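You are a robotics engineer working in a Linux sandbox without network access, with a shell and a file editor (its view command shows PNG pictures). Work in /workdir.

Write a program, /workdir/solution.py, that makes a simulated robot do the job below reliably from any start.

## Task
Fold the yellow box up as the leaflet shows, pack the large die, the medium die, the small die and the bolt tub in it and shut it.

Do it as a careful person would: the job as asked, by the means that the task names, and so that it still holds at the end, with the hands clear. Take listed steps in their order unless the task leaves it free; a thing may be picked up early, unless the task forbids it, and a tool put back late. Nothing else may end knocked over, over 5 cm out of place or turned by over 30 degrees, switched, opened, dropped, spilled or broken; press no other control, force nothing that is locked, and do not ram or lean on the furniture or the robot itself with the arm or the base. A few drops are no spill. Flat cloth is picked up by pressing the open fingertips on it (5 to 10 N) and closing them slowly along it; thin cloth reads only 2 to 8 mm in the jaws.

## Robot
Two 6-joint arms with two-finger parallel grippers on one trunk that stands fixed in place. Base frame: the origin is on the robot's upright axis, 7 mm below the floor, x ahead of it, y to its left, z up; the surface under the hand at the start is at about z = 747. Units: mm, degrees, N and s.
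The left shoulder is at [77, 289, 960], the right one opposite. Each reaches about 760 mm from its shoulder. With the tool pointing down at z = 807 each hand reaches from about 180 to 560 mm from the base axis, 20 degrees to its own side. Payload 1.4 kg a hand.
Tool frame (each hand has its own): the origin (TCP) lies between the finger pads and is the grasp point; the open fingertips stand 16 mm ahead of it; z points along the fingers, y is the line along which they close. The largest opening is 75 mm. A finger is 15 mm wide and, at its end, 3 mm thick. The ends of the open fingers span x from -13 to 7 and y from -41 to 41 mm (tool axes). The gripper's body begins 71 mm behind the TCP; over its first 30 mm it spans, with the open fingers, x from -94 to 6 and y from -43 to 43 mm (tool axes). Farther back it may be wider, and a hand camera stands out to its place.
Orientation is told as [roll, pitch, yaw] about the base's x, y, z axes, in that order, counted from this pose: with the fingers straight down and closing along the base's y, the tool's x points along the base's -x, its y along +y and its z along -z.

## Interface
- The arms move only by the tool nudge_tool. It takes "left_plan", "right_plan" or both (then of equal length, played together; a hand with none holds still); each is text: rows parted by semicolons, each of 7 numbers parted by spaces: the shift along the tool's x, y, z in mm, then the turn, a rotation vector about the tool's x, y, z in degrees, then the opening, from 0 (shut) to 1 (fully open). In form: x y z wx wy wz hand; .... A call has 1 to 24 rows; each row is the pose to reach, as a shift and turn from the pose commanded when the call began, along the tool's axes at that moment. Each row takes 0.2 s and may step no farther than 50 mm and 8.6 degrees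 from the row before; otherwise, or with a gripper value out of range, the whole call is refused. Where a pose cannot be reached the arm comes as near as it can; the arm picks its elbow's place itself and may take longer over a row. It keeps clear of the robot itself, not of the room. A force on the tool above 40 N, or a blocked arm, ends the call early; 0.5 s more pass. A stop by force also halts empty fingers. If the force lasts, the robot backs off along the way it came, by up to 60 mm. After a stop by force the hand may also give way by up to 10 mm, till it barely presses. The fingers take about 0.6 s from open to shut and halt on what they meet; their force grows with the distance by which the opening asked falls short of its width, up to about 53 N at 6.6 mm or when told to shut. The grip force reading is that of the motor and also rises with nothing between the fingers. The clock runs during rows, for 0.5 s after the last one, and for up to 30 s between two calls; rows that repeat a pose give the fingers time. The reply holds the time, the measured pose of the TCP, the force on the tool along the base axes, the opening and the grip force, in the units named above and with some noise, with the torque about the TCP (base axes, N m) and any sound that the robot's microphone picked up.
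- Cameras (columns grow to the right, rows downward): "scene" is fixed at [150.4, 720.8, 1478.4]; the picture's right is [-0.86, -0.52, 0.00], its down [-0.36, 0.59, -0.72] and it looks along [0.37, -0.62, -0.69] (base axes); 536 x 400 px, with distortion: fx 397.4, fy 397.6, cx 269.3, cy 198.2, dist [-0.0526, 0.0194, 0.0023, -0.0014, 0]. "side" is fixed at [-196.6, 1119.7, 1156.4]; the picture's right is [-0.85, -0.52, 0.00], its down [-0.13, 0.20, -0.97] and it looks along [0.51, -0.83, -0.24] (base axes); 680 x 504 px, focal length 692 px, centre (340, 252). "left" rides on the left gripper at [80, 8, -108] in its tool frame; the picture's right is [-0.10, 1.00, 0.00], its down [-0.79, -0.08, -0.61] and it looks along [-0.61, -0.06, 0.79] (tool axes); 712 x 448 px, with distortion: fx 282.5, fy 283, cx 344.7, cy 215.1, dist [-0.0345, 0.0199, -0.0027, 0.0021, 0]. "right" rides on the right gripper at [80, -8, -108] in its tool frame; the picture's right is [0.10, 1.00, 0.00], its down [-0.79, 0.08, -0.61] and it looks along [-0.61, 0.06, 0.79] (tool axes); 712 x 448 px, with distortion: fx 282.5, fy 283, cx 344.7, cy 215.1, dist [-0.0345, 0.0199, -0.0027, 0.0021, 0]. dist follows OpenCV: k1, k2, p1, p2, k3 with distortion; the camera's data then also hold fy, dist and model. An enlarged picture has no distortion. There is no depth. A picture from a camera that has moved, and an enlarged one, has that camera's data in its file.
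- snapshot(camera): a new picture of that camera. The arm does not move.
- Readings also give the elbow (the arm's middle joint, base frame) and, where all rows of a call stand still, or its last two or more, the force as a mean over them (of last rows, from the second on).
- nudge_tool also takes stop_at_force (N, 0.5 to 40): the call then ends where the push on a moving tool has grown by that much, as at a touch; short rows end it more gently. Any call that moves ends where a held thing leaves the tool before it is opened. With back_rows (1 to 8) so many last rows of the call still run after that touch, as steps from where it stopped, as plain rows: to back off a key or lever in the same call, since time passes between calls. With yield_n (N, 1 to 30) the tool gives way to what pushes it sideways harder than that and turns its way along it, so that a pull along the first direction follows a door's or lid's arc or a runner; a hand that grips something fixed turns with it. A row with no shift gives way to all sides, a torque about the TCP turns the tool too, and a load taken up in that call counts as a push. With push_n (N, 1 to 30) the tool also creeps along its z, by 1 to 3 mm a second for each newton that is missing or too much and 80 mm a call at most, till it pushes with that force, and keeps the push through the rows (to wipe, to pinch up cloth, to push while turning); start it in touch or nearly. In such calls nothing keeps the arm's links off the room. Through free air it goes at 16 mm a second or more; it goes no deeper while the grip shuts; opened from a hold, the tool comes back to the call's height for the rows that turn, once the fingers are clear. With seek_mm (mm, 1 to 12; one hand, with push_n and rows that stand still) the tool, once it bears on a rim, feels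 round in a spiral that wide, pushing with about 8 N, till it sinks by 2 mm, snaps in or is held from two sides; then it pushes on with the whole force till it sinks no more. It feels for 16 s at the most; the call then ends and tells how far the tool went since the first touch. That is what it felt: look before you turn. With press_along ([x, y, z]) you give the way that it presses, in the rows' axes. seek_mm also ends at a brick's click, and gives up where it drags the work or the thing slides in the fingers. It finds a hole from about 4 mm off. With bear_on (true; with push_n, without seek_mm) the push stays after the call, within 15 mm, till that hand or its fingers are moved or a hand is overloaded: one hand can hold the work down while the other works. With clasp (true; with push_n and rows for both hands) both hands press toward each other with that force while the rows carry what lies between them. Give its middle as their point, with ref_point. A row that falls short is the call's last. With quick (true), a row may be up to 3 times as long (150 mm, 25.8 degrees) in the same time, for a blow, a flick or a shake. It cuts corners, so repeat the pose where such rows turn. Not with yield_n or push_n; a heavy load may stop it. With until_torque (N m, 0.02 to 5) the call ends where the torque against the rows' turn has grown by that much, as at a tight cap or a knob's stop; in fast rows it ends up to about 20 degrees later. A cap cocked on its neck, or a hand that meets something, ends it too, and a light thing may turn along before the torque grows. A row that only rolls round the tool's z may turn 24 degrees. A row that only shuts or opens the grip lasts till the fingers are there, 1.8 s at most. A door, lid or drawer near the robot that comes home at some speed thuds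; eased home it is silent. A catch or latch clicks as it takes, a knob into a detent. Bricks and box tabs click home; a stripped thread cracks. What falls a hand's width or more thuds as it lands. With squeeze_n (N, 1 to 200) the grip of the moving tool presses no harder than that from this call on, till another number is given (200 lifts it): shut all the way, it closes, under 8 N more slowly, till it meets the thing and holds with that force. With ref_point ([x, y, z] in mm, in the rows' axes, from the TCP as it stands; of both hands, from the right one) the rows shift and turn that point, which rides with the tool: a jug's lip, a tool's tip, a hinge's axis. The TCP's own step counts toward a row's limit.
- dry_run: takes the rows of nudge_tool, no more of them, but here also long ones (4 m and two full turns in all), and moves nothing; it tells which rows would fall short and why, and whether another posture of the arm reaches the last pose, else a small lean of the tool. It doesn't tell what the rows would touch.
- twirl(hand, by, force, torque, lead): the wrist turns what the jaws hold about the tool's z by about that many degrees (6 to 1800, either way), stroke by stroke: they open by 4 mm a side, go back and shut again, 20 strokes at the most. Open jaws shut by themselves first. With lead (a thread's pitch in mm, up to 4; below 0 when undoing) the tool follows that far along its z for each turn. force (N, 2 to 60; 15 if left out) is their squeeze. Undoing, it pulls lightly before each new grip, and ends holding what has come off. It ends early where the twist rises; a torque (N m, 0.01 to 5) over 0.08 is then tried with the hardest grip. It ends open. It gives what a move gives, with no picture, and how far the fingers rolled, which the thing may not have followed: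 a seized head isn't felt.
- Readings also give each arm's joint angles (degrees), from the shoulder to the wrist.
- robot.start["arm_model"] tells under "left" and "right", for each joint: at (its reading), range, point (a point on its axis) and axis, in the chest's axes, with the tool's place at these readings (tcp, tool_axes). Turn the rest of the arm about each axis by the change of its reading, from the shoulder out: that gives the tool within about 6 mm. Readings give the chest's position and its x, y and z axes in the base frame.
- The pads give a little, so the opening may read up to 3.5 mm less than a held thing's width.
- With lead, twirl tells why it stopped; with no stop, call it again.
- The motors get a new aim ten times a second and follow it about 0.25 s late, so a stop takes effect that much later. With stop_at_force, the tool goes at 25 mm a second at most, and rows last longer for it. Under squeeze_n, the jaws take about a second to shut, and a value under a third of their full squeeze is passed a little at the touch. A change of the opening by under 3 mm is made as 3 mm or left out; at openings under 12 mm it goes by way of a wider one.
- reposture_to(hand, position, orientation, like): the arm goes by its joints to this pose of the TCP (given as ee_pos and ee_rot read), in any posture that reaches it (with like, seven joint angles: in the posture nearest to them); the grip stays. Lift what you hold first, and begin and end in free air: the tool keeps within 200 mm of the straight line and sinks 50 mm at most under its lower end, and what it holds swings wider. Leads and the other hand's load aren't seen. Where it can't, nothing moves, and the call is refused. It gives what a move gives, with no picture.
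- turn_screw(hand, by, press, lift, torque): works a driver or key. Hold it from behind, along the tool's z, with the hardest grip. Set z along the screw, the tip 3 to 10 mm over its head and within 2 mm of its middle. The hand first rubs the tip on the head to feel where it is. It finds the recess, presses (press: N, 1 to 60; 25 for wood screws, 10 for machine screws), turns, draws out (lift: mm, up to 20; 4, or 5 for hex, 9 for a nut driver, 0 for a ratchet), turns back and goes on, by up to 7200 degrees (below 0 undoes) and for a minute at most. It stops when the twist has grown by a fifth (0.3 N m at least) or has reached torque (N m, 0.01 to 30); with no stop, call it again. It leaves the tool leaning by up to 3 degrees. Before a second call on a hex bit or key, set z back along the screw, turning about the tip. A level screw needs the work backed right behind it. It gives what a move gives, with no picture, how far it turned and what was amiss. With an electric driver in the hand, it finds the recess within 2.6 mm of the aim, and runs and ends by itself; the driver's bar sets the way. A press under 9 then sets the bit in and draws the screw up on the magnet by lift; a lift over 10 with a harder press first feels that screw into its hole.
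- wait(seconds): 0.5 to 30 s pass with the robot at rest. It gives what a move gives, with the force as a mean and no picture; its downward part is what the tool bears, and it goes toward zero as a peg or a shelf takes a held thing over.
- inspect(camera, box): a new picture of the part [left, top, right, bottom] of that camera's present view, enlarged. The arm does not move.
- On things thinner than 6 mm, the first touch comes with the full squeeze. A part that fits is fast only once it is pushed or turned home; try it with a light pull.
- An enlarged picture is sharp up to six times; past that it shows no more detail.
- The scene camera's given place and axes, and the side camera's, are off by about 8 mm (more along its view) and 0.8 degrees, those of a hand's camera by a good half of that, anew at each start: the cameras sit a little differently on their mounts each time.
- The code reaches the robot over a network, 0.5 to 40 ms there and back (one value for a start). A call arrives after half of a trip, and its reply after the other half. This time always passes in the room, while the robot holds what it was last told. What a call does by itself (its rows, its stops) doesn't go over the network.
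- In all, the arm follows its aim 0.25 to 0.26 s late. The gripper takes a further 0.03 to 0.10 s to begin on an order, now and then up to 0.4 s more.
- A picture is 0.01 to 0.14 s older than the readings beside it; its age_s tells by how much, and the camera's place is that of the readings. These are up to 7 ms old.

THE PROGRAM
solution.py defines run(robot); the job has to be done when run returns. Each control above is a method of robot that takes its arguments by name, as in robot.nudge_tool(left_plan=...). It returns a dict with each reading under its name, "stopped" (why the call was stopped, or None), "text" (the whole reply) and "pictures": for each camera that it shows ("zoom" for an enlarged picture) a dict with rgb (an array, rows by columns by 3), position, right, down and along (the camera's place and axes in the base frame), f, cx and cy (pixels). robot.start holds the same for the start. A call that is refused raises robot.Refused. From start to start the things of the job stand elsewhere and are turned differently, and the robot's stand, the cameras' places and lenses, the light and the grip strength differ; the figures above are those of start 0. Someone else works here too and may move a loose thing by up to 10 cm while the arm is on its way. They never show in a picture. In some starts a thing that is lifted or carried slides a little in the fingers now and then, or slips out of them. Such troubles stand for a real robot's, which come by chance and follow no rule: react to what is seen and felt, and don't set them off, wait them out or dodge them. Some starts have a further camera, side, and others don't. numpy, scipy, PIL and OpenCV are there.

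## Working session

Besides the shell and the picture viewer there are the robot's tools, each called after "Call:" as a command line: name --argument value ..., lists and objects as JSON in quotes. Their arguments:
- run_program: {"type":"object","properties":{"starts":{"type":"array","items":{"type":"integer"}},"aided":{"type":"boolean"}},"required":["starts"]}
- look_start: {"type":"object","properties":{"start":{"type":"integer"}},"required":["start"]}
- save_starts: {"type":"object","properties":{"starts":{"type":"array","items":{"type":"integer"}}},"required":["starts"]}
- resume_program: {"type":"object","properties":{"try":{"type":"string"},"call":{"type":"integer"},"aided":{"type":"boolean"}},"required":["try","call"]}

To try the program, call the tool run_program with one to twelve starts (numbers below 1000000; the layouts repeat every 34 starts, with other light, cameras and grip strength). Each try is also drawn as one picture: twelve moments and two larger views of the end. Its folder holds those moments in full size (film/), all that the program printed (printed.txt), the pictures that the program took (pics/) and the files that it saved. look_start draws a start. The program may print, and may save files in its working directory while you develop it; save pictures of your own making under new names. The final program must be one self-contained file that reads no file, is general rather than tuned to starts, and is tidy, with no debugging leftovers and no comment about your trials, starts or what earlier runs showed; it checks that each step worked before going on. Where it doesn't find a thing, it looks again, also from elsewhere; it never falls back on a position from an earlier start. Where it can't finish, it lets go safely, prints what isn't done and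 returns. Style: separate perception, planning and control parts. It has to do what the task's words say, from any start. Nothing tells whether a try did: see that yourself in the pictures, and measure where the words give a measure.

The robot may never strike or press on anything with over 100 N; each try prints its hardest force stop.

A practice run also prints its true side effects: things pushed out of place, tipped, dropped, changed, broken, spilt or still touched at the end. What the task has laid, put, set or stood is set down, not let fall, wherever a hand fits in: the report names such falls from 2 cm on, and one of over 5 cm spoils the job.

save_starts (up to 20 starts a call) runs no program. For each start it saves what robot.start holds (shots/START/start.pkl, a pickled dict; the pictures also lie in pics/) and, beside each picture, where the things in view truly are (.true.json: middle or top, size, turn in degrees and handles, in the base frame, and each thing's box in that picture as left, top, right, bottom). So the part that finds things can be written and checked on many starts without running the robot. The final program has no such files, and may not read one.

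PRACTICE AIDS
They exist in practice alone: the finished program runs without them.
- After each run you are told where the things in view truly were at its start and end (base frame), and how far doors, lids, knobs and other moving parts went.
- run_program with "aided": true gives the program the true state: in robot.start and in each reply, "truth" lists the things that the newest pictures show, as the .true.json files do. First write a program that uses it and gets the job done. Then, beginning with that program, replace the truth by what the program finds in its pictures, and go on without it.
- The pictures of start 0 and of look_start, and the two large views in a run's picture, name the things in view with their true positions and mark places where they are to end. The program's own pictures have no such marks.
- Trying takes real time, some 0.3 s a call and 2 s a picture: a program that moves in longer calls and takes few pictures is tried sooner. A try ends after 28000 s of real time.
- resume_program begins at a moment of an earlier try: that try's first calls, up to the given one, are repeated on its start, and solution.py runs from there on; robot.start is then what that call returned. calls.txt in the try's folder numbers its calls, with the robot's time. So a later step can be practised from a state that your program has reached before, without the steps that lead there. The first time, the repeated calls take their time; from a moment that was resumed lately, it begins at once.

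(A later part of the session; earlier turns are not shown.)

```bash
cd /workdir && cat src/folding.py src/packing.py
```

```text
PRESS = 24.0
ROLL_FORCES = [(48, (-3, -9)), (62, (1, -12)), (78, (2, -15)), (90, (4, -19)), (90, (4, -19))]


def span(length, foothold, angle, lean):
    """Jaw width that holds a panel at an angle while the inner fingertip stands at the foothold inside its crease."""
    if angle <= 90 + lean:
        return foothold * cosd(lean) + length * cosd(angle - lean) + CARD / 2
    return foothold * cosd(lean) - (foothold * sind(lean) * sind(angle - 90 - lean) - CARD / 2) / cosd(angle - 90 - lean)


def leaning(arm, waypoint, lean):
    """The waypoint for a lean, or for a lesser one where the arm's reach is short."""
    return min((waypoint(lean * share) for share in np.linspace(1, 0.5, 9)), key=lambda step: max(arm.solve(step.T)[1], 2))


def nip_rim(rig, arm, hinge, foothold, closed):
    """Takes a flat panel between the fingertips, the outer one against its rim. Gives the hand's lean.

    The outer tip is set on the table, the hand rolls till the inner one bears, and the jaws close as the outer one is unloaded."""
    def rolled(lean, width, over=0.0, press=PRESS, **more):
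        return hinge.step((-foothold, max(CARD, -width * sind(lean)) - CARD / 2 + over), lean, width, -1, (0, -press), **more)

    def inner_share():
        force = hinge.frame[:3, :3].T @ arm.force
        return 0.5 + (hinge.frame[:3, 1] @ arm.torque * 1000 + TIP[2] * force[0]) / max(force[2], 8) / arm.opening

    width = closed + 6
    rig.go({arm: rolled(-7, width, 10, 0)}, 120)
    rig.settle(arm, tolerance=2, rounds=2)
    rig.go({arm: [rolled(-7, width, -1, 0), rolled(-7, width, 0, 0.7 * PRESS, bearing=1), rolled(-5, width, bearing=0)]}, 25)
    for lean in np.arange(-4.5, 2, 0.45):
        if inner_share() > 0.3:
            break
        rig.go({arm: rolled(lean, width, bearing=0)})
    rig.go({arm: [rolled(np.interp(k, [3, 13], [lean - 0.45, lean + 0.35]), np.interp(k, [0, 6], [width, closed]),
                         jaws=closed - 14, bearing=0) for k in range(14)]}, squeeze_n=13)
    return lean + 0.35


def bend(bench, way, goal):
    """Bends a panel up with one hand: one fingertip pins the card inside the crease, the other draws the rim up and over."""
    rig, arm, hinge = bench.rig, way.arm, way.hinge.on(bench.box)
    length, angle = LENGTHS[hinge.name], max(bench.box.folds[hinge.name], 0)
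    rim, rise, foothold = length * cosd(angle) + CARD / 2, length * sind(angle), foothold_for(hinge.name, angle)
    lean, width = np.interp(angle, [FLAT, 20, 60, 90], [-1, 1, 2, 15]), min(JAWS, foothold + rim + 12)

    def stand(lean, width, height=CARD / 2, press=PRESS, **more):
        return leaning(arm, lambda lean: hinge.step((-foothold, height), lean, width, -1, (0, -press), **more), lean)

    bench.travel(arm, stand(lean, width, rise + 30).T, width)
    if angle < FLAT:
        lean = nip_rim(rig, arm, hinge, foothold, foothold + rim)
        foothold = np.clip(arm.opening + 3 - rim, 8, foothold)
    else:
        rig.go({arm: stand(lean, width, max(9, rise + 4), 0)}, 120)
        rig.settle(arm, tolerance=2, rounds=2)
        rig.go({arm: [stand(lean, width, 7, 0), stand(lean, width, -2, 0, speed=25), stand(lean, width, -1, speed=25)]}, 70)
        rig.go({arm: [stand(lean - 0.3, width - less, jaws=max(0, foothold + rim - 14), bearing=-0.3) for less in (2, 4, 6, 7, 7, 7)]},
               squeeze_n=13)
    bite, least, path = max(CARD / 2, length * sind(angle - lean) - foothold * sind(lean)), 0, []
    for lean in np.linspace(lean, way.lean, 8)[1:]:
        lifted = (bite + foothold * sind(lean)) / length
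        least = max(0, span(length, foothold, min(goal, 168), lean))
        width = max(least, span(length, foothold, lean + (np.degrees(np.arcsin(lifted)) if lifted < 0.85 else 90), lean))
        path.append(stand(lean, width, jaws=max(least - 4 * (lifted < 0.7), width - 10), speed=18 if angle + lean < 18 else None))
    if lifted > 0.7:
        path += [stand(lean, narrower) for narrower in np.linspace(width, least, 6)[1:]]
    arm.gauge()
    rig.go({arm: path}, 60)
    reached = goal if lifted > 0.7 else lean + np.degrees(np.arcsin(lifted))
    if reached > 175 and arm.opening < least + 12 and foothold > length + 3:
        rig.go({arm: [stand(20, 18), stand(6, 18, bearing=0), stand(6, 18, bearing=0), stand(25, 18)]}, 70)
        lean = 25
    easing = [stand(lean, wider, press=press, jaws=wider + 3)
              for wider, press in zip(np.linspace(arm.opening, 72, 6), np.linspace(PRESS, 0, 6))]
    rig.go({arm: easing + [stand(lean, JAWS, 20, 0), stand(0, JAWS, length + 15, 0)]}, 90, squeeze_n=200)
    bench.box = bench.box.folded({hinge.name: max(angle, springs_back_to(reached))})
    bench.observe([arm], {hinge.name: (angle - 10, 110)})
    if bench.box.folds[hinge.name] < min(angle + 3, STEEP):
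        way.cost += 2


def turn_ear(bench, way, name):
    """Takes an ear by its faces and turns it in against its wall."""
    rig, arm, box = bench.rig, way.arm, bench.box
    start, side = box.folds[name], box.folds[PANELS[name][0]]
    heading = start + way.lead

    def grip(angle):
        return box.pose @ ear_grip(name, np.interp(angle, [start, start + 50], [side, 89]), angle, heading, way.flip)

    width = 30 + way.lead / 3
    bench.travel(arm, above(grip(start), 36), width)
    rig.settle(arm, tolerance=2)
    rig.go({arm: grip(start)}, 50)
    rig.go({arm: [Step(grip(heading), 4), Step(grip(heading), 0), grip(heading), grip(heading)]}, 40, squeeze_n=20)
    if arm.opening < CARD / 3:
        raise Hindered(f"the {name} is not in the hand")
    rest = max(heading, min(way.goal, springs_back_to(way.goal) + 16))
    rig.go({arm: [grip(angle) for angle in np.linspace(heading, way.goal, 14)[1:]]}, 100)
    rig.go({arm: [grip(angle) for angle in np.linspace(way.goal, rest, 6)[1:]]
            + [Step(grip(rest), wider) for wider in (10, 20, 30)] + [above(grip(rest), 45)]}, 90, squeeze_n=200)
    expected = springs_back_to(way.goal) - 8
    bench.box = box.folded({name: expected})
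    bench.observe([arm], {name: (expected - 22, expected + 18)})


def on_inner_wall(front, top, inner, along):
    """A place on the inner wall, so far from its crease, seen from the front wall's crease."""
    return WALL * ray(front) + TOP * ray(front + top) + along * ray(front + top + inner)


def raise_front(bench, way, delays):
    """A finger pad takes the front wall up against the ears.

    A rim that lies flat is held by pushing hard at it. That push has to fade before the creases yield, or the inner wall's
    would break first; it is kept up a little longer at each try."""
    rig, arm, hinge = bench.rig, way.arm, way.hinge.on(bench.box)
    rim = on_inner_wall(*(bench.box.folds[name] for name in ("front", "top", "inner")), INNER)
    flat = rim[1] < 10
    reach, start = np.linalg.norm(rim), 0 if flat else np.degrees(np.arctan2(rim[1], rim[0]))
    bite = CARD / 2 if flat else np.interp(rim[1], (10, 14, 22, 38), (10, 14, 15, 24))
    clear, longer = 10 + bite / 3, next(delays, 16) if flat else 0

    def at_rim(angle, off=(0, 0), push=0.0, lift=0.0):
        risen = np.interp(angle, [np.clip(start, 45, 70), 86], [0, 1])
        place = (reach - 20 * risen) * ray(angle) + off - (1 - risen) * bite * ray(76)
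        return hinge.step(place, -10 if flat else -15, 24, 1, lift * ray(angle + 90) - push * ray(angle))

    bench.travel(arm, at_rim(start, (clear, 40)).T, 24)
    rig.go({arm: at_rim(start, (clear, 8 if flat else bite + 4))}, 70)
    rig.settle(arm, tolerance=2.5, rounds=2)
    pressing = [((7, 0), 0, -6), ((0, 0), 18, -6), ((0, 0), 18, -14)] if flat else [((0, 0), 5, -1)]
    rig.go({arm: [at_rim(start, *step) for step in [((clear, 0),), *pressing]]}, 25)
    pushes = (18, 11, 7, 1) if flat else (6, 4, 1, 1)
    rig.go({arm: [at_rim(angle, push=np.interp(angle, (12 + longer, 32 + longer, 60, 86), pushes), lift=min((angle - start) / 14, 3.3))
                  for angle in np.linspace(start, 94, 10)]}, 30)
    rig.go({arm: [at_rim(84, lift=2), hinge.step((60, 90), -12, 24, 1), hinge.step((75, 115), -12, 24, 1)]}, 70)
    bench.box = bench.box.folded({"front": 44})
    bench.observe([arm], {"front": (-3, 65), "top": (-5, 80)})
    way.cost += 1


def crease_top(bench, way):
    """Breaks the crease at the top of the raised front wall: one fingertip holds the wall down, the other draws the rim up."""
    rig, arm, hinge, start = bench.rig, way.arm, way.hinge.on(bench.box), bench.box.folds["front"]

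    def holding(front, lean, width, press=0.0, over=0.0):
        return hinge.step(35 * ray(front) + [0, CARD + over], lean, width, -1, (0, -press))

    bench.travel(arm, holding(start, -10, 66, over=66).T, 66)
    rig.settle(arm, tolerance=2.5, rounds=2)
    rig.go({arm: holding(start, -10, 66, over=6)}, 70)
    creasing = np.linspace((start, -10, 40, 3), (22, 3, 13, 14), 9)
    rig.go({arm: [holding(*stage) for stage in [creasing[0], *creasing, creasing[-1]]]}, 30, squeeze_n=15)
    bench.note("creased", arm)
    rig.go({arm: [holding(*stage) for stage in np.linspace(creasing[-1], (55, -10, 16, 0), 5)]
            + [holding(45, -10, width) for width in (26, 38, 50)] + [holding(45, -10, 50, over=70)]}, 60, squeeze_n=200)
    bench.box = bench.box.folded({"front": 35, "top": 28, "inner": 2})
    bench.observe([arm], {"front": (5, 70), "top": (0, 70)})
    way.cost += 2


def on_face(hinge, folds, along, lean, width, force=(0, 0), off=(0, 0)):
    """The waypoint with the inner fingertip on the inner wall, at these angles of the front wall's three creases."""
    return hinge.step(on_inner_wall(*folds, along) - CARD * ray(sum(folds) + 90) + off, lean, width, -1, force)


def lay_over(bench, arm, hinge, start):
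    """One fingertip pushes the front wall upright and its inner wall on over the ears.

    It presses near the crease, so that the wall's top folds first, and draws outward, so that the wall does not jam the ears."""
    along, lean = (np.interp(sum(start[1:]), [35, 55], ends) for ends in ([21, 30], [-25, -15]))
    rig, clear, width = bench.rig, 18 * ray(sum(start) - 90), along + 17
    bench.travel(arm, on_face(hinge, start, along, lean, width, off=clear + [14, 36]).T, width)
    rig.go({arm: on_face(hinge, start, along, lean, width, off=clear)}, 70)
    rig.settle(arm, tolerance=2)
    rising = zip(np.linspace(start, np.maximum(start + [0, 4, 2], (88, 30, 4)), 6), np.linspace(lean, -15, 6), np.linspace(0, 4, 6))
    rig.go({arm: [on_face(hinge, folds, along, lean, width, push * ray(sum(folds) + 90)) for folds, lean, push in rising]}, 45)
    folding = [on_face(hinge, (90, top, max(8, start[2])), along, -15, width, force) for top, force in ROLL_FORCES
               if top > min(start[1] + 8, 70)]
    if folding[:-3]:
        rig.go({arm: folding[:-3]}, 35)
    if hinge.place_of(arm, -1)[0][0] < -7:
        with suppress(Hindered):
            rig.go({arm: folding[-3:]}, 35)


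def lay_over_again(bench, arm, hinge, start):
    """Where the inner wall is bent over already, the outer finger stands the front wall up before the inner one presses."""
    def behind(front, width=JAWS, push=0.0):
        return hinge.step(38 * ray(front) + CARD / 2 * ray(front - 90), -22, width, 1, push * ray(front + 90))

    rig, outside = bench.rig, hinge.hand(WALL * ray(start[0]) + [9, -10], -22, JAWS / 2)
    bench.travel(arm, above(outside, 50), JAWS)
    rig.settle(arm, tolerance=2)
    rig.go({arm: [outside] + [behind(front, push=push) for front, push in np.linspace((start[0], 0), (90, 7), 4)]}, 45)
    if hinge.place_of(arm, 1)[0][1] < WALL:
        rig.go({arm: [behind(90, 42, 7), on_face(hinge, (90, 92, 45), 33, 0, 38, (-2, -9))]}, 30)


def roll_front(bench, way):
    """Rolls the inner wall down over the ears and locks its tabs in the floor."""
    rig, arm, hinge = bench.rig, way.arm, way.hinge.on(bench.box)
    start = np.array([bench.box.folds[name] for name in ("front", "top", "inner")])
    rig.heard = ""
    (lay_over if sum(start[1:]) < 115 else lay_over_again)(bench, arm, hinge, start)
    bench.note("rolling", arm)
    if (hinge.place_of(arm, -1)[0] < (0, 32)).all():
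        lock_tabs(bench, arm, hinge)
    else:
        rig.go({arm: [arm.pose, hinge.step((0, 80), -10, 50), hinge.step((40, 115), 0, 50)]}, 50)
    bench.observe([arm], {} if rig.clicked else {"front": (0, 92), "top": (0, 185)})


def lock_tabs(bench, arm, hinge):
    """Pinches the double wall with the hand leaning out and rolls it upright, so that the inner pad drives the tabs home."""
    def astride(lean, width, down=0):
        return leaning(arm, lambda lean: hinge.step((20 * sind(lean) - TOP / 2, 16), lean, width, force=(0, -down)), lean)

    rig = bench.rig
    rig.go({arm: astride(-10, 28 if hinge.place_of(arm, 1)[0][1] > 8 else arm.opening)}, 30)
    for more in (0, 0, 0, 3, 3, 6, 6, 9, 9):
        last, more = rig.clicked, more * (not rig.clicked)
        rig.go({arm: astride(-16 - more, 28 + more)}, 40)
        rig.set_grip({arm: 0})
        rig.go({arm: [astride(lean, 0, 10 + more) for lean in (-8, -8, -3, -3, 3 + more, 3 + more)]}, 30)
        bench.note("pinched", arm)
        missed = arm.opening < 2 * CARD
        rig.go({arm: [astride(0, 0, 3), astride(0, 13, 3), astride(0, 26)]}, 40)
        if last or missed:
            break
    rig.go({arm: [astride(0, 32), above(astride(0, 32).T, 70)]}, 60)
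    if not missed:
        bench.box = bench.box.folded(dict.fromkeys(LOCKED, 90))


def lift_lid(bench, way, goal=62.0):
    """Takes the flap by its faces and lifts the lid and the back wall off the table."""
    rig, arm, box = bench.rig, way.arm, bench.box
    start, rest = box.folds["back"], springs_back_to(goal)
    bench.travel(arm, flap_grip(way.hinge, box, start, 60), 30)
    rig.settle(arm, tolerance=2)
    rig.go({arm: flap_grip(way.hinge, box, start)}, 50)
    rig.set_grip({arm: 0}, squeeze_n=25)
    rig.go({arm: [flap_grip(way.hinge, box, back) for back in np.linspace(start, goal, 8)[1:]]}, 80)
    bench.note("lifted", arm)
    rig.go({arm: [flap_grip(way.hinge, box, back) for back in np.linspace(goal, rest, 4)[1:]]
            + [Step(flap_grip(way.hinge, box, rest), width) for width in (10, 20, 30)] + [flap_grip(way.hinge, box, rest, 70)]},
           80, squeeze_n=200)
    bench.box = box.folded({"back": rest - 8})
    bench.observe([arm], {"back": (0, 60), "lid": (-15, 45), "flap": (20, 90)})


def on_lid(hinge, back, lid, along, lean=-40, force=(0, 0)):
    """The waypoint with shut fingers on the lid's outer face, so far from its crease."""
    return hinge.step(under_lid(back, lid, along), lean, 4, -1, force, jaws=0)


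def raise_back_wall(bench, way, goal):
    """Shut fingers behind the lid push till the back wall stands. Gives their path, the lid's angle and their place on it."""
    hinge, back, lid = way.hinge.on(bench.box), bench.box.folds["back"], bench.box.folds["lid"]
    along, give = (108, 25) if lid < 22 else (25, 4)
    touch = under_lid(back, lid, along)
    outside = np.array([max(under_lid(back, lid, LID)[0], touch[0]) + 30, touch[1] - 6])
    bench.travel(way.arm, hinge.hand(outside + [10, 50], -40), 0)
    arc = [on_lid(hinge, back + share * (goal - back), lid + share * give, along) for share in np.linspace(0, 1, 8)]
    bench.rig.go({way.arm: [hinge.hand(outside, -40)] + arc}, 60)
    return arc, lid + give, along


def push_lid_up(bench, way):
    """Creases the back wall, so that the lid stays up."""
    arc = raise_back_wall(bench, way, 85)[0]
    bench.note("pushed", way.arm)
    bench.rig.go({way.arm: arc[:1:-1] + [way.hinge.on(bench.box).hand(under_lid(35, 0, LID + 25), -40)]}, 90)
    bench.box = bench.box.folded({"back": 35, "lid": 7})
    bench.observe([way.arm], {"back": (10, 80), "lid": (-15, 45)})


def relocate(bench, way, target):
    """Carries the box by a wall."""
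    rig, arm, start = bench.rig, way.arm, bench.box.pose
    hold, hover = way.keys
    bench.make_way(arm, np.array([start @ hold, target @ hold]))
    bench.travel(arm, start @ hover, way.opening)
    rig.settle(arm, tolerance=2)
    rig.go({arm: start @ hold}, 60)
    rig.set_grip({arm: 0}, squeeze_n=28)
    rig.go({arm: [above(blend(start, target, share) @ hold, 7) for share in np.linspace(0, 1, 5)]}, 70, squeeze_n=200)
    rig.settle(arm, tolerance=3)
    bench.box = bench.box.moved(target)
    rig.go({arm: [Step(target @ hold, speed=30)] + [Step(target @ hold, way.opening)] * 3 + [target @ hover]}, 80)
    bench.observe([arm], {})
LID_RANGES = {"back": (10, 92), "lid": (-10, 98)}


def take_up(bench, item, way):
    """Finds an item close by, grips it and lifts it."""
    rig, arm, grip = bench.rig, way.arm, way.keys[0]
    bench.make_way(arm, way.keys)
    bench.travel(arm, grip @ APPROACH, way.opening)
    rig.settle(arm, tolerance=3)
    seen_at, likeness = sight(item, bench.eyes.from_hand(arm), bench.box)
    if likeness < ITEM_SEEN or np.linalg.norm(seen_at - item.place) > 22:
        raise Hindered(f"the {item.name} is not where it was")
    grip = pose(p=seen_at - item.place) @ grip
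    rig.go({arm: [grip @ APPROACH, grip @ pose(p=(0, 0, -10))]}, 60)
    rig.settle(arm, tolerance=2)
    rig.go({arm: grip}, 40)
    rig.set_grip({arm: 0}, squeeze_n=25 if item.lidded else 45)
    check_hold(arm, item)
    item.place = None
    rig.go({arm: Step(arm.pose_at(raised(arm, grip, bench.room.level + 50)), force=(0, 0, item.weight))}, 80)
    check_hold(arm, item)


def check_hold(arm, item):
    if arm.opening < item.radius or arm.squeeze < 10:
        raise Hindered(f"the {item.name} is not in the hand")


def set_down(bench, item, way):
    """Carries the held item to its place, stands it there and looks whether it does stand."""
    rig, arm, release = bench.rig, way.arm, way.keys[1]
    bench.travel(arm, above(release, OVER_WALL), weight=item.weight)
    rig.settle(arm, tolerance=2)
    check_hold(arm, item)
    rig.go({arm: [Step(above(release, 8), force=(0, 0, item.weight)), Step(release, force=(0, 0, -3), speed=15)]}, 50)
    check_hold(arm, item)
    rig.go({arm: [Step(release, arm.opening + 12)] * 3 + [above(release, OVER_WALL)]}, 70, squeeze_n=200)
    rig.set_grip({arm: 1})
    item.place, likeness, _ = pinpoint(item, way.place, [bench.eyes.from_hand(arm)], bench.box)
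    if likeness < ITEM_SEEN:
        bench.find()


def transfer(bench, item, way):
    if way.cost > OUT_OF_REACH:
        raise GiveUp(f"the {item.name} is out of reach")
    try:
        take_up(bench, item, way)
        set_down(bench, item, way)
        item.shifts += 1
    except Hindered:
        item.failures[way.arm, way.tilt] += 1
        raise


def way_aside(bench, item):
    """The way to stand an item on a free part of the table that is easy to reach."""
    return best_transfer(bench.room, bench.box, bench.rig.arms, item, free_places(bench.room, bench.box, bench.rig.right, item))


def is_packed(box, item):
    return panel_at(apply(inv(box.pose), item.place[None])[:, :2])[0] == 0


def pack(bench, item):
    """Puts an item into a free corner of the box; one that stands too far off is first brought nearer."""
    way = best_transfer(bench.room, bench.box, bench.rig.arms, item, free_corners(bench.room, bench.box, item))
    if way.cost > 12 and item.shifts < 3 and (aside := way_aside(bench, item)).cost < way.cost - 6:
        way = aside
    transfer(bench, item, way)


def on_flap(hinge, lid, flap, along, deeper=0.0, force=(0, 0)):
    """The waypoint, seen from the front wall's crease, with shut fingers on the flap of the lowered lid."""
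    place = [-2 * FLOOR_HALF - deeper, WALL] + LID * ray(90 - lid) + along * ray(90 - lid - flap)
    return hinge.step(place, -40, 0, force=force)


def tuck_flap(bench, lowering, tucking, deeper):
    """One hand pushes the flap in and the other lowers the lid. Tells whether that sank so far that the flap must be inside."""
    rig, upper, lower = bench.rig, lowering.arm, tucking.arm
    bench.glance([lower], {"lid": (50, 75)})
    hinge, front = lowering.hinge.on(bench.box), tucking.hinge.on(bench.box)
    lid, flap = bench.box.folds["back"] + bench.box.folds["lid"] - 90, bench.box.folds["flap"]
    misread = hinge.place_of(upper)[0][1] - under_lid(90, lid, 95)[1]
    rig.go({lower: on_flap(front, lid, flap - 28, 36)})
    rig.settle(lower, tolerance=2)
    rig.go({lower: [on_flap(front, lid, angle, 31, more, 2 * ray(-lid - angle)) for angle, more in np.linspace((flap, 0), (113, deeper), 5)]}, 30)
    bench.note("tucked", lower)
    for press in (4, 8):
        rig.go({upper: on_lid(hinge, 90, 80, 95, -35, (-1, -press)), lower: on_flap(front, 80, 108, 15, deeper, (-2, -press / 4))}, 20)
        bench.note("lowered", upper)
        if hinge.place_of(upper)[0][1] - np.clip(misread, -5, 5) < under_lid(90, 78, 95)[1]:
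            return True
    rig.go({upper: on_lid(hinge, 90, 64, 95, -35),
            lower: [on_flap(front, 64, *place) for place in ((113, 20, deeper), (70, 34), (flap - 28, 65))]}, 30)
    return False


def shut_lid(bench, lowering, tucking):
    """One hand lowers the lid, the other tucks its flap in behind the front wall, and the first presses it home."""
    rig, upper, lower = bench.rig, lowering.arm, tucking.arm
    bench.make_way(upper, bench.box.pose @ lowering.keys)
    _, lid, along = raise_back_wall(bench, lowering, 92)
    hinge = lowering.hinge.on(bench.box)
    rig.go({upper: [on_lid(hinge, 90, *stage, -35) for stage in np.linspace((lid, along), (66, 95), 6)[1:]]}, 50)
    rig.settle(upper, tolerance=2)
    bench.box = bench.box.folded({"back": 90, "lid": 66, "flap": min(bench.box.folds["flap"], 56)})
    bench.travel(lower, on_flap(tucking.hinge.on(bench.box), 66, bench.box.folds["flap"] - 28, 65).T, 0)
    if not any(tuck_flap(bench, lowering, tucking, deeper) for deeper in (6, 11, 16)):
        raise Hindered("the flap does not go in")
    rig.go({lower: [tucking.hinge.on(bench.box).hand(place, -40) for place in ((8, 64), (60, 100))]}, 50)
    press_home(bench, lowering)


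def press_home(bench, lowering):
    """Presses the lid down, lets go, and looks after a while whether it has stayed there."""
    rig, arm, hinge = bench.rig, lowering.arm, lowering.hinge.on(bench.box)
    rig.go({arm: [on_lid(hinge, 90, 90, 100, -35, (0, -4)), on_lid(hinge, 90, 92, 100, -35, (0, -8))]}, 30)
    bench.note("home", arm)
    rig.go({arm: [on_lid(hinge, 90, angle, 100, -35) for angle in (90, 70, 50, 20)]}, 50)
    bench.box = bench.box.folded({"back": 88, "lid": 91, "flap": 88, "near_wing": 92, "far_wing": 92})
    rig.take(rig.robot.wait(seconds=5))
    bench.observe(rig.arms, LID_RANGES)
```

```bash
cd /workdir && cat src/ways.py
```

```text
LENGTHS = {"near_side": 48.2, "far_side": 48.2, "near_wing": 40.1, "far_wing": 40.1, "flap": 40.0}
FLOOR_HALF, WALL, TOP, INNER, LID = 71.5, 48.1, 6.8, 46.3, 133.1
PIN_FORCE = 22.0
FLAT, STEEP = 5.0, 50.0
SLANTS = (0, -10, 10, -20, 20)
EAR_GOALS = {"front": 164.0, "back": 174.0}


def ray(degrees):
    return np.array([cosd(degrees), sind(degrees)])


class Way:
    """A way for an arm to do a move: tool poses in the box frame that it has to reach, and places that it presses on."""

    def __init__(self, arm, keys=(), opening=JAWS, cost=0.0, presses=((0, 0, 0),), **details):
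        self.arm, self.keys, self.opening, self.cost, self.presses = arm, np.array(keys), opening, cost, np.array(presses)
        self.__dict__.update(details)


class Hinge:
    """The plane across a crease, with places as (outward, up) from the crease, and a hand whose jaws close in it."""

    def __init__(self, name, along, flip, slant, box=Box(np.eye(4))):
        parent, point, axis, _ = PANELS[name]
        axis = np.array([*axis, 0.0])
        axes = np.array([np.cross([0, 0, 1], axis), -axis, [0, 0, 1]]).T
        self.frame = box.panels[parent] @ pose(axes, [*point, CARD / 2] + np.abs(axis) * along)
        self.name, self.along, self.flip, self.slant = name, along, flip, slant

    def on(self, box):
        return Hinge(self.name, self.along, self.flip, self.slant, box)

    def hand(self, place, lean, outward=0.0):
        """The tool pose that leans inward so much and has the point so far outward of its fingertips' middle at a place."""
        closing = np.array([cosd(lean), 0, sind(lean)])
        y, z = self.flip * closing, rot(closing, self.slant) @ [closing[2], 0, -closing[0]]
        tips = np.array([place[0], 0, place[1] + 6 * abs(sind(self.slant))]) - outward * closing
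        return self.frame @ poses_of(np.array([np.cross(y, z), y, z]).T, tips)

    def step(self, place, lean, width, finger=0, force=(0, 0), bearing=None, jaws=None, speed=None):
        """A waypoint with the inner (-1) or outer (1) fingertip at a place; that one, or the bearing one, exerts a force."""
        at = TIP + [0, self.flip * (finger if bearing is None else bearing) * width / 2, 0]
        return Step(self.hand(place, lean, finger * width / 2), width if jaws is None else jaws,
                    self.frame[:3, :3] @ [force[0], 0, force[1]], speed, at)

    def point(self, outward):
        return apply(self.frame, (outward, 0, 0))

    def place_of(self, arm, finger=0):
        """Where a fingertip is, and the hand's lean."""
        T = inv(self.frame) @ arm.pose
        place = apply(T, TIP + [0, self.flip * finger * arm.opening / 2, 0])
        return place[[0, 2]], np.degrees(np.arctan2(self.flip * T[2, 1], self.flip * T[0, 1]))


def hinges(name, alongs, slants):
    """The hinges at these places along a crease, the first being the best, each with its cost."""
    return [(Hinge(name, along, flip, slant), abs(along - alongs[0]) / 100 + (slant / 15) ** 2)
            for along, flip, slant in product(alongs, (1, -1), slants)]


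class Move:
    """The ways to do one move, and where the other hand may pin the box meanwhile, with the shapes that the box takes."""

    def __init__(self, ways, pins=None, shapes=({},)):
        self.ways, self.pins, self.shapes = ways, pins, shapes


def pins_at(places):
    """All tool poses, with their costs, that put shut fingers on the flat card at one of these places (x, y, cost)."""
    places = np.array(places, float)
    tips = np.c_[places[:, :2], np.full(len(places), CARD)] + np.abs(ATTITUDES[::2, None, 2, :1]) * [0, 0, 6]
    return Way(None, poses_of(ATTITUDES[::2, None], tips).reshape(-1, 4, 4), 0, ((TILTS[::2, None] / 30) ** 2 + places[:, 2]).ravel())


def scraping(box, way, touched, wanted=18):
    """Cost of the hand's coming near standing panels other than those that it is to touch."""
    hand = hand_balls(way.opening, way.arm.hand)
    return shortfall(box.clearance((placed(box.pose @ way.keys, hand[:, :3]), hand[:, 3]), touched).min(), wanted, 6)


def foothold_for(name, angle):
    """How far inside its crease a fingertip stands while the other one takes a panel that stands at this angle."""
    length = LENGTHS[name]
    return min(24 if angle < FLAT else length + 5, JAWS - length * cosd(angle) - CARD / 2 - 7.5)


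def bending(arms, name, steepest):
    """Ways to bend a panel that stands at up to this angle; a low one may be begun with less lean where the reach is short."""
    ways, alongs = [], (200, 184, 216) if "wing" in name else (0, -40, 40)
    for (hinge, cost), arm, lean in product(hinges(name, alongs, SLANTS), arms, (35, 28) if steepest <= STEEP else [35]):
        keys = [((-20, 50), 0, -37), ((-20, 0), -7, -37), ((-20, 0), lean, -30), ((-foothold_for(name, steepest), 0), lean, -30)]
        ways.append(Way(arm, [hinge.hand(*key) for key in keys], JAWS, cost + 35 - lean,
                        [hinge.point(-20), hinge.point(LENGTHS[name] + 4)], hinge=hinge, lean=lean))
    return Move(ways)


def springs_back_to(angle):
    return 0.61 * angle - 8


def ear_grip(name, side, angle, heading, flip):
    """The tool pose in the box frame with the jaws round an ear from above; they may be turned farther than the ear."""
    wall = PANELS[name][0]
    across, along = np.sign(PANELS[wall][1][0]), np.sign(PANELS[name][1][1])
    x, z = np.array([0, flip * along, 0]), np.array([-across, 0, 0])
    ear, jaws = panel_poses({wall: side, name: angle})[name], panel_poses({wall: 89, name: max(angle, heading)})[name]
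    return poses_of(jaws[:3, :3] @ np.array([x, np.cross(z, x), z]).T, apply(ear, (across * 114.5, along * 109, CARD / 2)),
                    TIP - [3, 0, 0])


@cache
def ear_turning(arms, name, start, goal):
    ways = []
    for flip, lead in product((1, -1), (0, 24, 48)):
        first = ear_grip(name, 76, start, start + lead, flip)
        keys = [above(first, 45), first] + [ear_grip(name, 89, angle, 0, flip) for angle in np.arange(goal, start + lead, -24)]
        ways += [Way(arm, keys, 20, (lead / 40) ** 2, flip=flip, lead=lead, goal=goal) for arm in arms]
    return Move(ways, pins_at([(x, y, 0) for x in (-55, 0, 55) for y in (-152, 0, 160, 225)]))


def ear_plans(arms, name, start):
    """An ear is turned in one go, or in two with a new grip between them."""
    start, last = 8 * round(start / 8), EAR_GOALS[name.split("_")[1]]
    return [[ear_turning(arms, name, start, last)]] + [
        [ear_turning(arms, name, start, goal), ear_turning(arms, name, springs_back_to(goal), last)]
        for goal in (102, 126, 150) if springs_back_to(goal) > start + 12]


FRONT_PINS = pins_at([(x, y, cost) for x in (-45, 0, 45) for y, cost in ((15, 0), (42, 0.4), (100, 6))] + [(0, 58, 1.2)])


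def front_raising(arm):
    keys = [((112, 50), -13, 12), ((110, 0), -13, 12), ((-6, 81), -12, 12), ((52, 25), -10), ((80, 85), -12, 12)]
    return Move([Way(arm, [hinge.hand(*key) for key in keys], 24, cost, [hinge.point(0), hinge.point(105)], hinge=hinge)
                 for hinge, cost in hinges("front", (0, -15, 15), SLANTS)], FRONT_PINS)


def top_creasing(arm):
    keys = [((27, 92), -10, -33), ((27, 24), -10, -33), ((34, 10), 3, -6)]
    return Move([Way(arm, [hinge.hand(*key) for key in keys], 66, cost, hinge=hinge)
                 for hinge, cost in hinges("front", (0, -15, 15), SLANTS)], FRONT_PINS, [{"front": 60}])


def front_rolling(arm):
    keys = [((72, 42), -25, -19), ((86, 78), -25, -19), ((-30, 55), -15, -19), ((-9, 14), -16), ((-3, 14), 3), ((-3, 80), 0)]
    return Move([Way(arm, [hinge.hand(*key) for key in keys], 50, 2 * cost, hinge=hinge)
                 for hinge, cost in hinges("front", (0, -20, 20), SLANTS)], FRONT_PINS, [{"front": 90, "top": 70}])


def flap_grip(hinge, box, back, height=22):
    """The tool pose that holds the flap by its faces with the back wall raised so far; the flap gives a little."""
    flap = box.folds["flap"] - back / 3
    return hinge.on(box.folded({"back": back})).hand(height * ray(flap), flap - 90)


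def lid_lifting(arms):
    box = Box(np.eye(4), {"flap": 58})
    ways = [Way(arm, [flap_grip(hinge, box, *key) for key in ((0, 60), (0, 22), (30, 22), (62, 22), (25, 70))], 30, cost, hinge=hinge)
            for hinge, cost in hinges("flap", (0, -40, 40), (0, -12, 12, -24, 24)) for arm in arms]
    return Move(ways, pins_at([(x, y, 0) for x in (-45, 0, 45) for y in (-35, -10)]), [{"back": 62, "lid": 20}])


def under_lid(back, lid, along):
    """The place on the lid's outer face so far from its crease, seen from the back wall's crease."""
    return WALL * ray(back) + along * ray(back + lid) - CARD / 2 * ray(back + lid + 90)


def lid_pushing(arm):
    keys = [(215, 95), (205, 38), under_lid(16, 0, 108), under_lid(55, 15, 110), under_lid(90, 25, 105)]
    ways = [Way(arm, [hinge.hand(key, -40) for key in keys], 0, cost, hinge=hinge)
            for hinge, cost in hinges("back", (0, -35, 35), (0, -12, 12, -24, 24))]
    return Move(ways, pins_at([(x, y, 0) for x in (-45, 0, 45) for y in (-35, -22, -10)]), [{"back": 84, "lid": lid} for lid in (0, 25)])


def lid_lowering(arm):
    keys = [((175, 85), -40), ((185, 140), -40), (under_lid(70, 15, 105), -40), (under_lid(90, 66, 95), -35), (under_lid(90, 92, 100), -35)]
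    return Move([Way(arm, [hinge.hand(*key) for key in keys], 0, cost, hinge=hinge)
                 for hinge, cost in hinges("back", (0, -25, 25), (0, -12, 12, -24, 24))])


def flap_tucking(arm):
    return Move([Way(arm, [hinge.hand(place, -40) for place in ((58, 100), (-22, 72), (-14, 56))], 0, cost, hinge=hinge)
                 for hinge, cost in hinges("front", (0, -25, 25), (0, -12, 12, -24, 24))])


HAND_CORNERS = np.array([[80, 0, -120, 17], [-80, -40, -65, 18], [-80, 40, -65, 18], [-10, -50, -50, 12], [-10, 50, -50, 12],
                         [0, -38, 12, 4], [0, 38, 12, 4], [-43, 0, -175, 28]], float)


def carrying(arms, box):
    """Ways to take the box elsewhere by a standing wall."""
    ways = []
    walls = ["front"] if box.folds["front"] > 80 else []
    for name in walls + [side for side in ("near_side", "far_side") if box.folds[side] > STEEP]:
        wall = box.folds[name]
        for (hinge, cost), arm in product(hinges(name, (0, -35, 35), (0, -15, 15, -30, 30)), arms):
            keys = [hinge.hand(height * ray(wall) - [3.4 * (name == "front"), 0], max(wall - 90, -22)) for height in (24, 70)]
            ways.append(Way(arm, keys, 35, cost / 2))
            ways[-1].cost += scraping(box, ways[-1], [*carried_by(name), "near_front_ear", "far_front_ear"] if name == "front" else [name])
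    return Move(ways)


def placed(poses, points):
    """These points as each of the poses carries them."""
    return np.asarray(points) @ np.swapaxes(poses[..., :3, :3], -1, -2) + poses[..., None, :3, 3]


def rough_cost(room, arm, poses):
    """Cost of tool poses, with only the hand's corners checked for room."""
    corners = placed(poses, HAND_CORNERS[:, :3]), HAND_CORNERS[:, 3]
    return strain(arm, arm.angles(poses)) + shortfall(trunk_clearance(corners), 24, 10) + shortfall(room.clearance(corners), 16, 7)


def are_near(box_poses, T):
    return np.linalg.norm(box_poses[:, :3, 3] - T[:3, 3], axis=1) + 1.5 * np.abs(yaw_of(box_poses) - yaw_of(T)) < 32


class Estimates:
    """Quick estimates of what the ways to do a move cost with the box at each of many poses."""

    def __init__(self, room, box_poses):
        self.room, self.box_poses, self.known = room, box_poses, {}
        self.setbacks = 3 * sum(are_near(box_poses, T) for T in room.setbacks)

    def of_pose(self, arm, key):
        label = (arm.hand, key.round(2).tobytes())
        if label not in self.known:
            self.known[label] = rough_cost(self.room, arm, self.box_poses @ key)
        return self.known[label]

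    def of_way(self, way):
        overhang = np.minimum(shortfall(self.room.support(placed(self.box_poses, way.presses)), 18, 8), [60, 4][:len(way.presses)])
        return way.cost + np.max([self.of_pose(way.arm, key) for key in way.keys], 0) + overhang.sum(1) + self.setbacks

    def of_move(self, move):
        return np.array([self.of_way(way) for way in move.ways])

    def of_task(self, plans):
        return np.min([sum(self.of_move(move).min(0) + 0.3 for move in plan) for plan in plans], 0)


def best_pin(room, box, move, way, arm):
    """The way in which an arm best pins the box while the other works that way."""
    poses = move.pins.keys
    q = arm.angles(box.pose @ poses)
    cost = move.pins.cost + shortfall(room.support(apply(box.pose, tip_of(poses))), 25, 8)
    hovers = box.pose @ poses @ pose(p=(0, 0, -60))
    cost += np.maximum(rough_cost(room, arm, box.pose @ poses), rough_cost(room, arm, hovers))
    work = way.arm.angles(box.pose @ way.keys)
    kept = np.argsort(cost)[:1200]
    kept = kept[cost[kept] < cost.min() + 12]
    (centres, radii), (work_centres, work_radii) = arm_balls(arm, q[kept], 0), arm_balls(way.arm, work, way.opening)
    gaps = clearance((centres[:, ::3], radii[::3]), (work_centres[:, ::3], work_radii[::3]))
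    cost[kept] += shortfall(room.clearance((centres, radii)), 16, 7)
    for shape in move.shapes:
        cost[kept] += shortfall(box.folded(shape).clearance((centres[:, :68:2], radii[:68:2])), 19, 6)
    kept = kept[np.argsort(cost[kept] + shortfall(gaps, 85, 25))[:40]]
    cost = cost[kept] + shortfall(arm_clearance(arm, q[kept], 0, way.arm, work, way.opening), 62, 20)
    pressing = np.array([angles + arm.give(angles, np.eye(6)[2] * -PIN_FORCE) for angles in q[kept]])
    cost += shortfall(trunk_clearance(arm_balls(arm, pressing, 0, as_read=True)), 24, 8)
    return Way(arm, [poses[kept[cost.argmin()]]], 0, cost.min())


def best_way(room, box, move, arms):
    """The way in which a move is best done with the box where it lies, the other hand's pin if any, and the cost."""
    rough = Estimates(room, box.pose[None]).of_move(move)[:, 0]
    best = (None, None, np.inf)
    for k in np.argsort(rough)[:5]:
        way, pin = move.ways[k], None
        cost = rough[k] + crowding(room, way.arm, way.arm.angles(box.pose @ way.keys), way.opening).max()
        if move.pins and cost < min(best[2] - 1, 100):
            pin = best_pin(room, box, move, way, arms[way.arm is arms[0]])
            cost += pin.cost
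        if cost < best[2] and (pin or not move.pins):
            best = (way, pin, cost)
    return best


def best_start(room, box, plans, arms):
    """Of the plans for a task, the way and the pin for the first move of the cheapest, and that plan's cost."""
    estimates, best = Estimates(room, box.pose[None]), (None, None, np.inf)
    for rough, k in sorted((estimates.of_task([plan])[0], k) for k, plan in enumerate(plans)):
        if rough < min(best[2] - 1, 100):
            found = [best_way(room, box, move, arms) for move in plans[k]]
            best = min(best, (*found[0][:2], sum(cost + 0.3 for _, _, cost in found)), key=lambda option: option[2])
    return best


def berths(room, box):
    """Poses to which the box can be slid past the things on the table, and where the table bears it."""
    start = np.array([*box.pose[:3, 3], yaw_of(box.pose)])
    ends = np.array(list(product(range(310, 540, 15), range(-60, 330, 20), [start[2]], range(-40, 61, 10))))
    body = apply(inv(box.pose), box.points())[::7]
    bearing = np.array([(0, 0, 0), (0, -60, 0), (30, 170, 0), (70, body[:, 1].min(), 0), (60, body[:, 1].max(), 0)])
    gap_now, support_now = room.distance(apply(box.pose, body)).min(), room.support(apply(box.pose, bearing))
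    for share in (1, 0.75, 0.5, 0.25):
        poses = np.array([level_pose(*place) for place in start + share * (ends - start)]).reshape(-1, 4, 4)
        free = room.distance(placed(poses, body)).min(1) >= min(16, gap_now - 3 + 12 * share)
        ends = ends[free & (room.support(placed(poses, bearing)) >= np.minimum([58, 30, 20, 0, 0], support_now - 6)).all(1)]
    return np.array([level_pose(*place) for place in [start, *ends]])


def best_berth(room, box, arms, open_tasks, later_tasks, limit):
    """Where to take the box so that an open task, and as many others as can be, are in reach: pose and way, or None."""
    carry = carrying(arms, box)
    if not carry.ways:
        return None
    poses = berths(room, box)
    estimates = Estimates(room, poses)
    carries = estimates.of_move(carry)
    carries = carries + carries[:, :1]
    now = np.array([estimates.of_task(plans) for plans in open_tasks])
    total = carries.min(0) / 2 + 2 * np.minimum(now, limit + 3).sum(0) + np.linalg.norm(poses[:, :3, 3] - box.pose[:3, 3], axis=1) / 200
    total += sum(np.minimum(estimates.of_task(plans), limit + 3) for plans in later_tasks) / 2
    total[(now.min(0) > 0.7 * limit) | (carries.min(0) > 2 * limit)] = np.inf
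    for _ in range(40):
        k = total.argmin()
        if np.isinf(total[k]):
            return None
        if any(best_start(room, box.moved(poses[k]), open_tasks[j], arms)[2] < 0.8 * limit for j in np.argsort(now[:, k])[:2]):
            return carry.ways[carries[:, k].argmin()], poses[k]
        total[are_near(poses, poses[k])] = np.inf
    return None


def item_in_the_way(room, box, arms, open_tasks, limit):
    """The item nearest to the box of the fewest that have to go for an open task to come in reach, or None."""
    items = sorted((item for item in room.items if item.shifts < 2),
                   key=lambda item: (item.shifts, np.linalg.norm(box.points() - item.place, axis=1).min()))
    cleared = copy(room)
    for gone in [[item] for item in items] + [items[:count] for count in range(2, len(items) + 1)]:
        cleared.items = [item for item in room.items if item not in gone]
        if (any(best_start(cleared, box, plans, arms)[2] < limit for plans in open_tasks)
                or best_berth(cleared, box, arms, open_tasks, [], limit)):
            return gone[0]
    return None


GRIP_TILTS = np.arange(-50, 51, 10)
GRIP_ATTITUDES = np.array([[rot("z", heading) @ rot("y", tilt) @ TOOL_DOWN for heading in range(0, 360, 10)] for tilt in GRIP_TILTS])
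GRIP_POINT, GRIP_HEIGHT, GRIP_ROOM, OVER_WALL = np.array([-2.0, 0.0, 6.0]), 19.0, 26.0, 56.0
APPROACH, OUT_OF_REACH = pose(p=(0, 0, -52)), 450.0
CORNERS = np.array([(x, y, CARD) for y in (28, -22) for x in (37, -37)])


def grips_at(room, box, arm, item, place, play):
    """Tool poses, by tilt and heading, with the jaws round an item at a place and so much wider than it, and their costs."""
    poses = poses_of(GRIP_ATTITUDES, place + [0, 0, GRIP_HEIGHT], GRIP_POINT)
    q = arm.angles(poses)
    centres, radii = balls = arm_balls(arm, q, 2 * item.radius + play)
    cost = strain(arm, q) + strain(arm, arm.angles(poses @ APPROACH)) + (GRIP_TILTS[:, None] / 20) ** 2
    cost += shortfall(trunk_clearance(balls), 24, 10) + shortfall((centres[..., 2] - radii)[..., radii > 7].min(-1) - room.level, 18, 6)
    return poses, cost + shortfall(np.minimum(room.clearance(balls, item), box.clearance(balls)), 12, 5)


def best_transfer(room, box, arms, item, places):
    """The best way to take an item to one of the places; its keys are the tool poses at the item and at the place."""
    options = []
    for arm in arms:
        grips, grip_costs = grips_at(room, box, arm, item, item.place, GRIP_ROOM)
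        for rank, place in enumerate(places):
            releases, costs = grips_at(room, box, arm, item, place, 10)
            costs += strain(arm, arm.angles(above(releases, OVER_WALL)))
            total = grip_costs.min(1) + costs.min(1) + rank + [3 * item.failures[arm, tilt] for tilt in GRIP_TILTS]
            tilt = total.argmin()
            keys = grips[tilt, grip_costs[tilt].argmin()], releases[tilt, costs[tilt].argmin()]
            options.append(Way(arm, keys, min(2 * item.radius + GRIP_ROOM, JAWS), total[tilt], place=place, tilt=GRIP_TILTS[tilt]))
    if not options:
        raise GiveUp(f"there is no free place for the {item.name}")
    return min(options, key=lambda way: way.cost)


def free_corners(room, box, item):
    """The places in the box that have room for an item: its corners or, failing those, the roomiest other place."""
    corners = apply(box.pose, CORNERS)
    others = apply(box.pose, square(48, 4) * [1, 0.6, 1] + [0, 2, CARD])
    corners = corners[room.distance(corners, item) > item.radius + 2]
    return corners if len(corners) else others[[room.distance(others, item).argmax()]]


def free_places(room, box, arm, item):
    """Places on the table, the handiest for an arm first, with room round them."""
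    places = room.places(40)[::7]
    from_box = cKDTree(box.points()[:, :2]).query(places[:, :2])[0]
    places = places[(room.distance(places + [0, 0, 10], item) > 55) & (from_box > 75)]
    return places[np.argsort(np.linalg.norm(places - arm.chain.points[0] - [380, 0, 0], axis=1))[:24:3]]


def stowing(arm, corner):
    """Ways to stand an item in a corner of the open box."""
    box = Box(np.eye(4), {**dict.fromkeys(NAMES[1:], 90), "back": 42, "lid": 8, "flap": 55})
    ways = []
    for tilt, attitudes in zip(GRIP_TILTS[3:8:2], GRIP_ATTITUDES[3:8:2, ::3]):
        for T in poses_of(attitudes, corner + [0, 0, GRIP_HEIGHT], GRIP_POINT):
            ways.append(Way(arm, [T, above(T, OVER_WALL)], 52, (tilt / 20) ** 2))
            ways[-1].cost += scraping(box, ways[-1], [], 12)
    return Move([way for way in ways if way.cost < 5])
```

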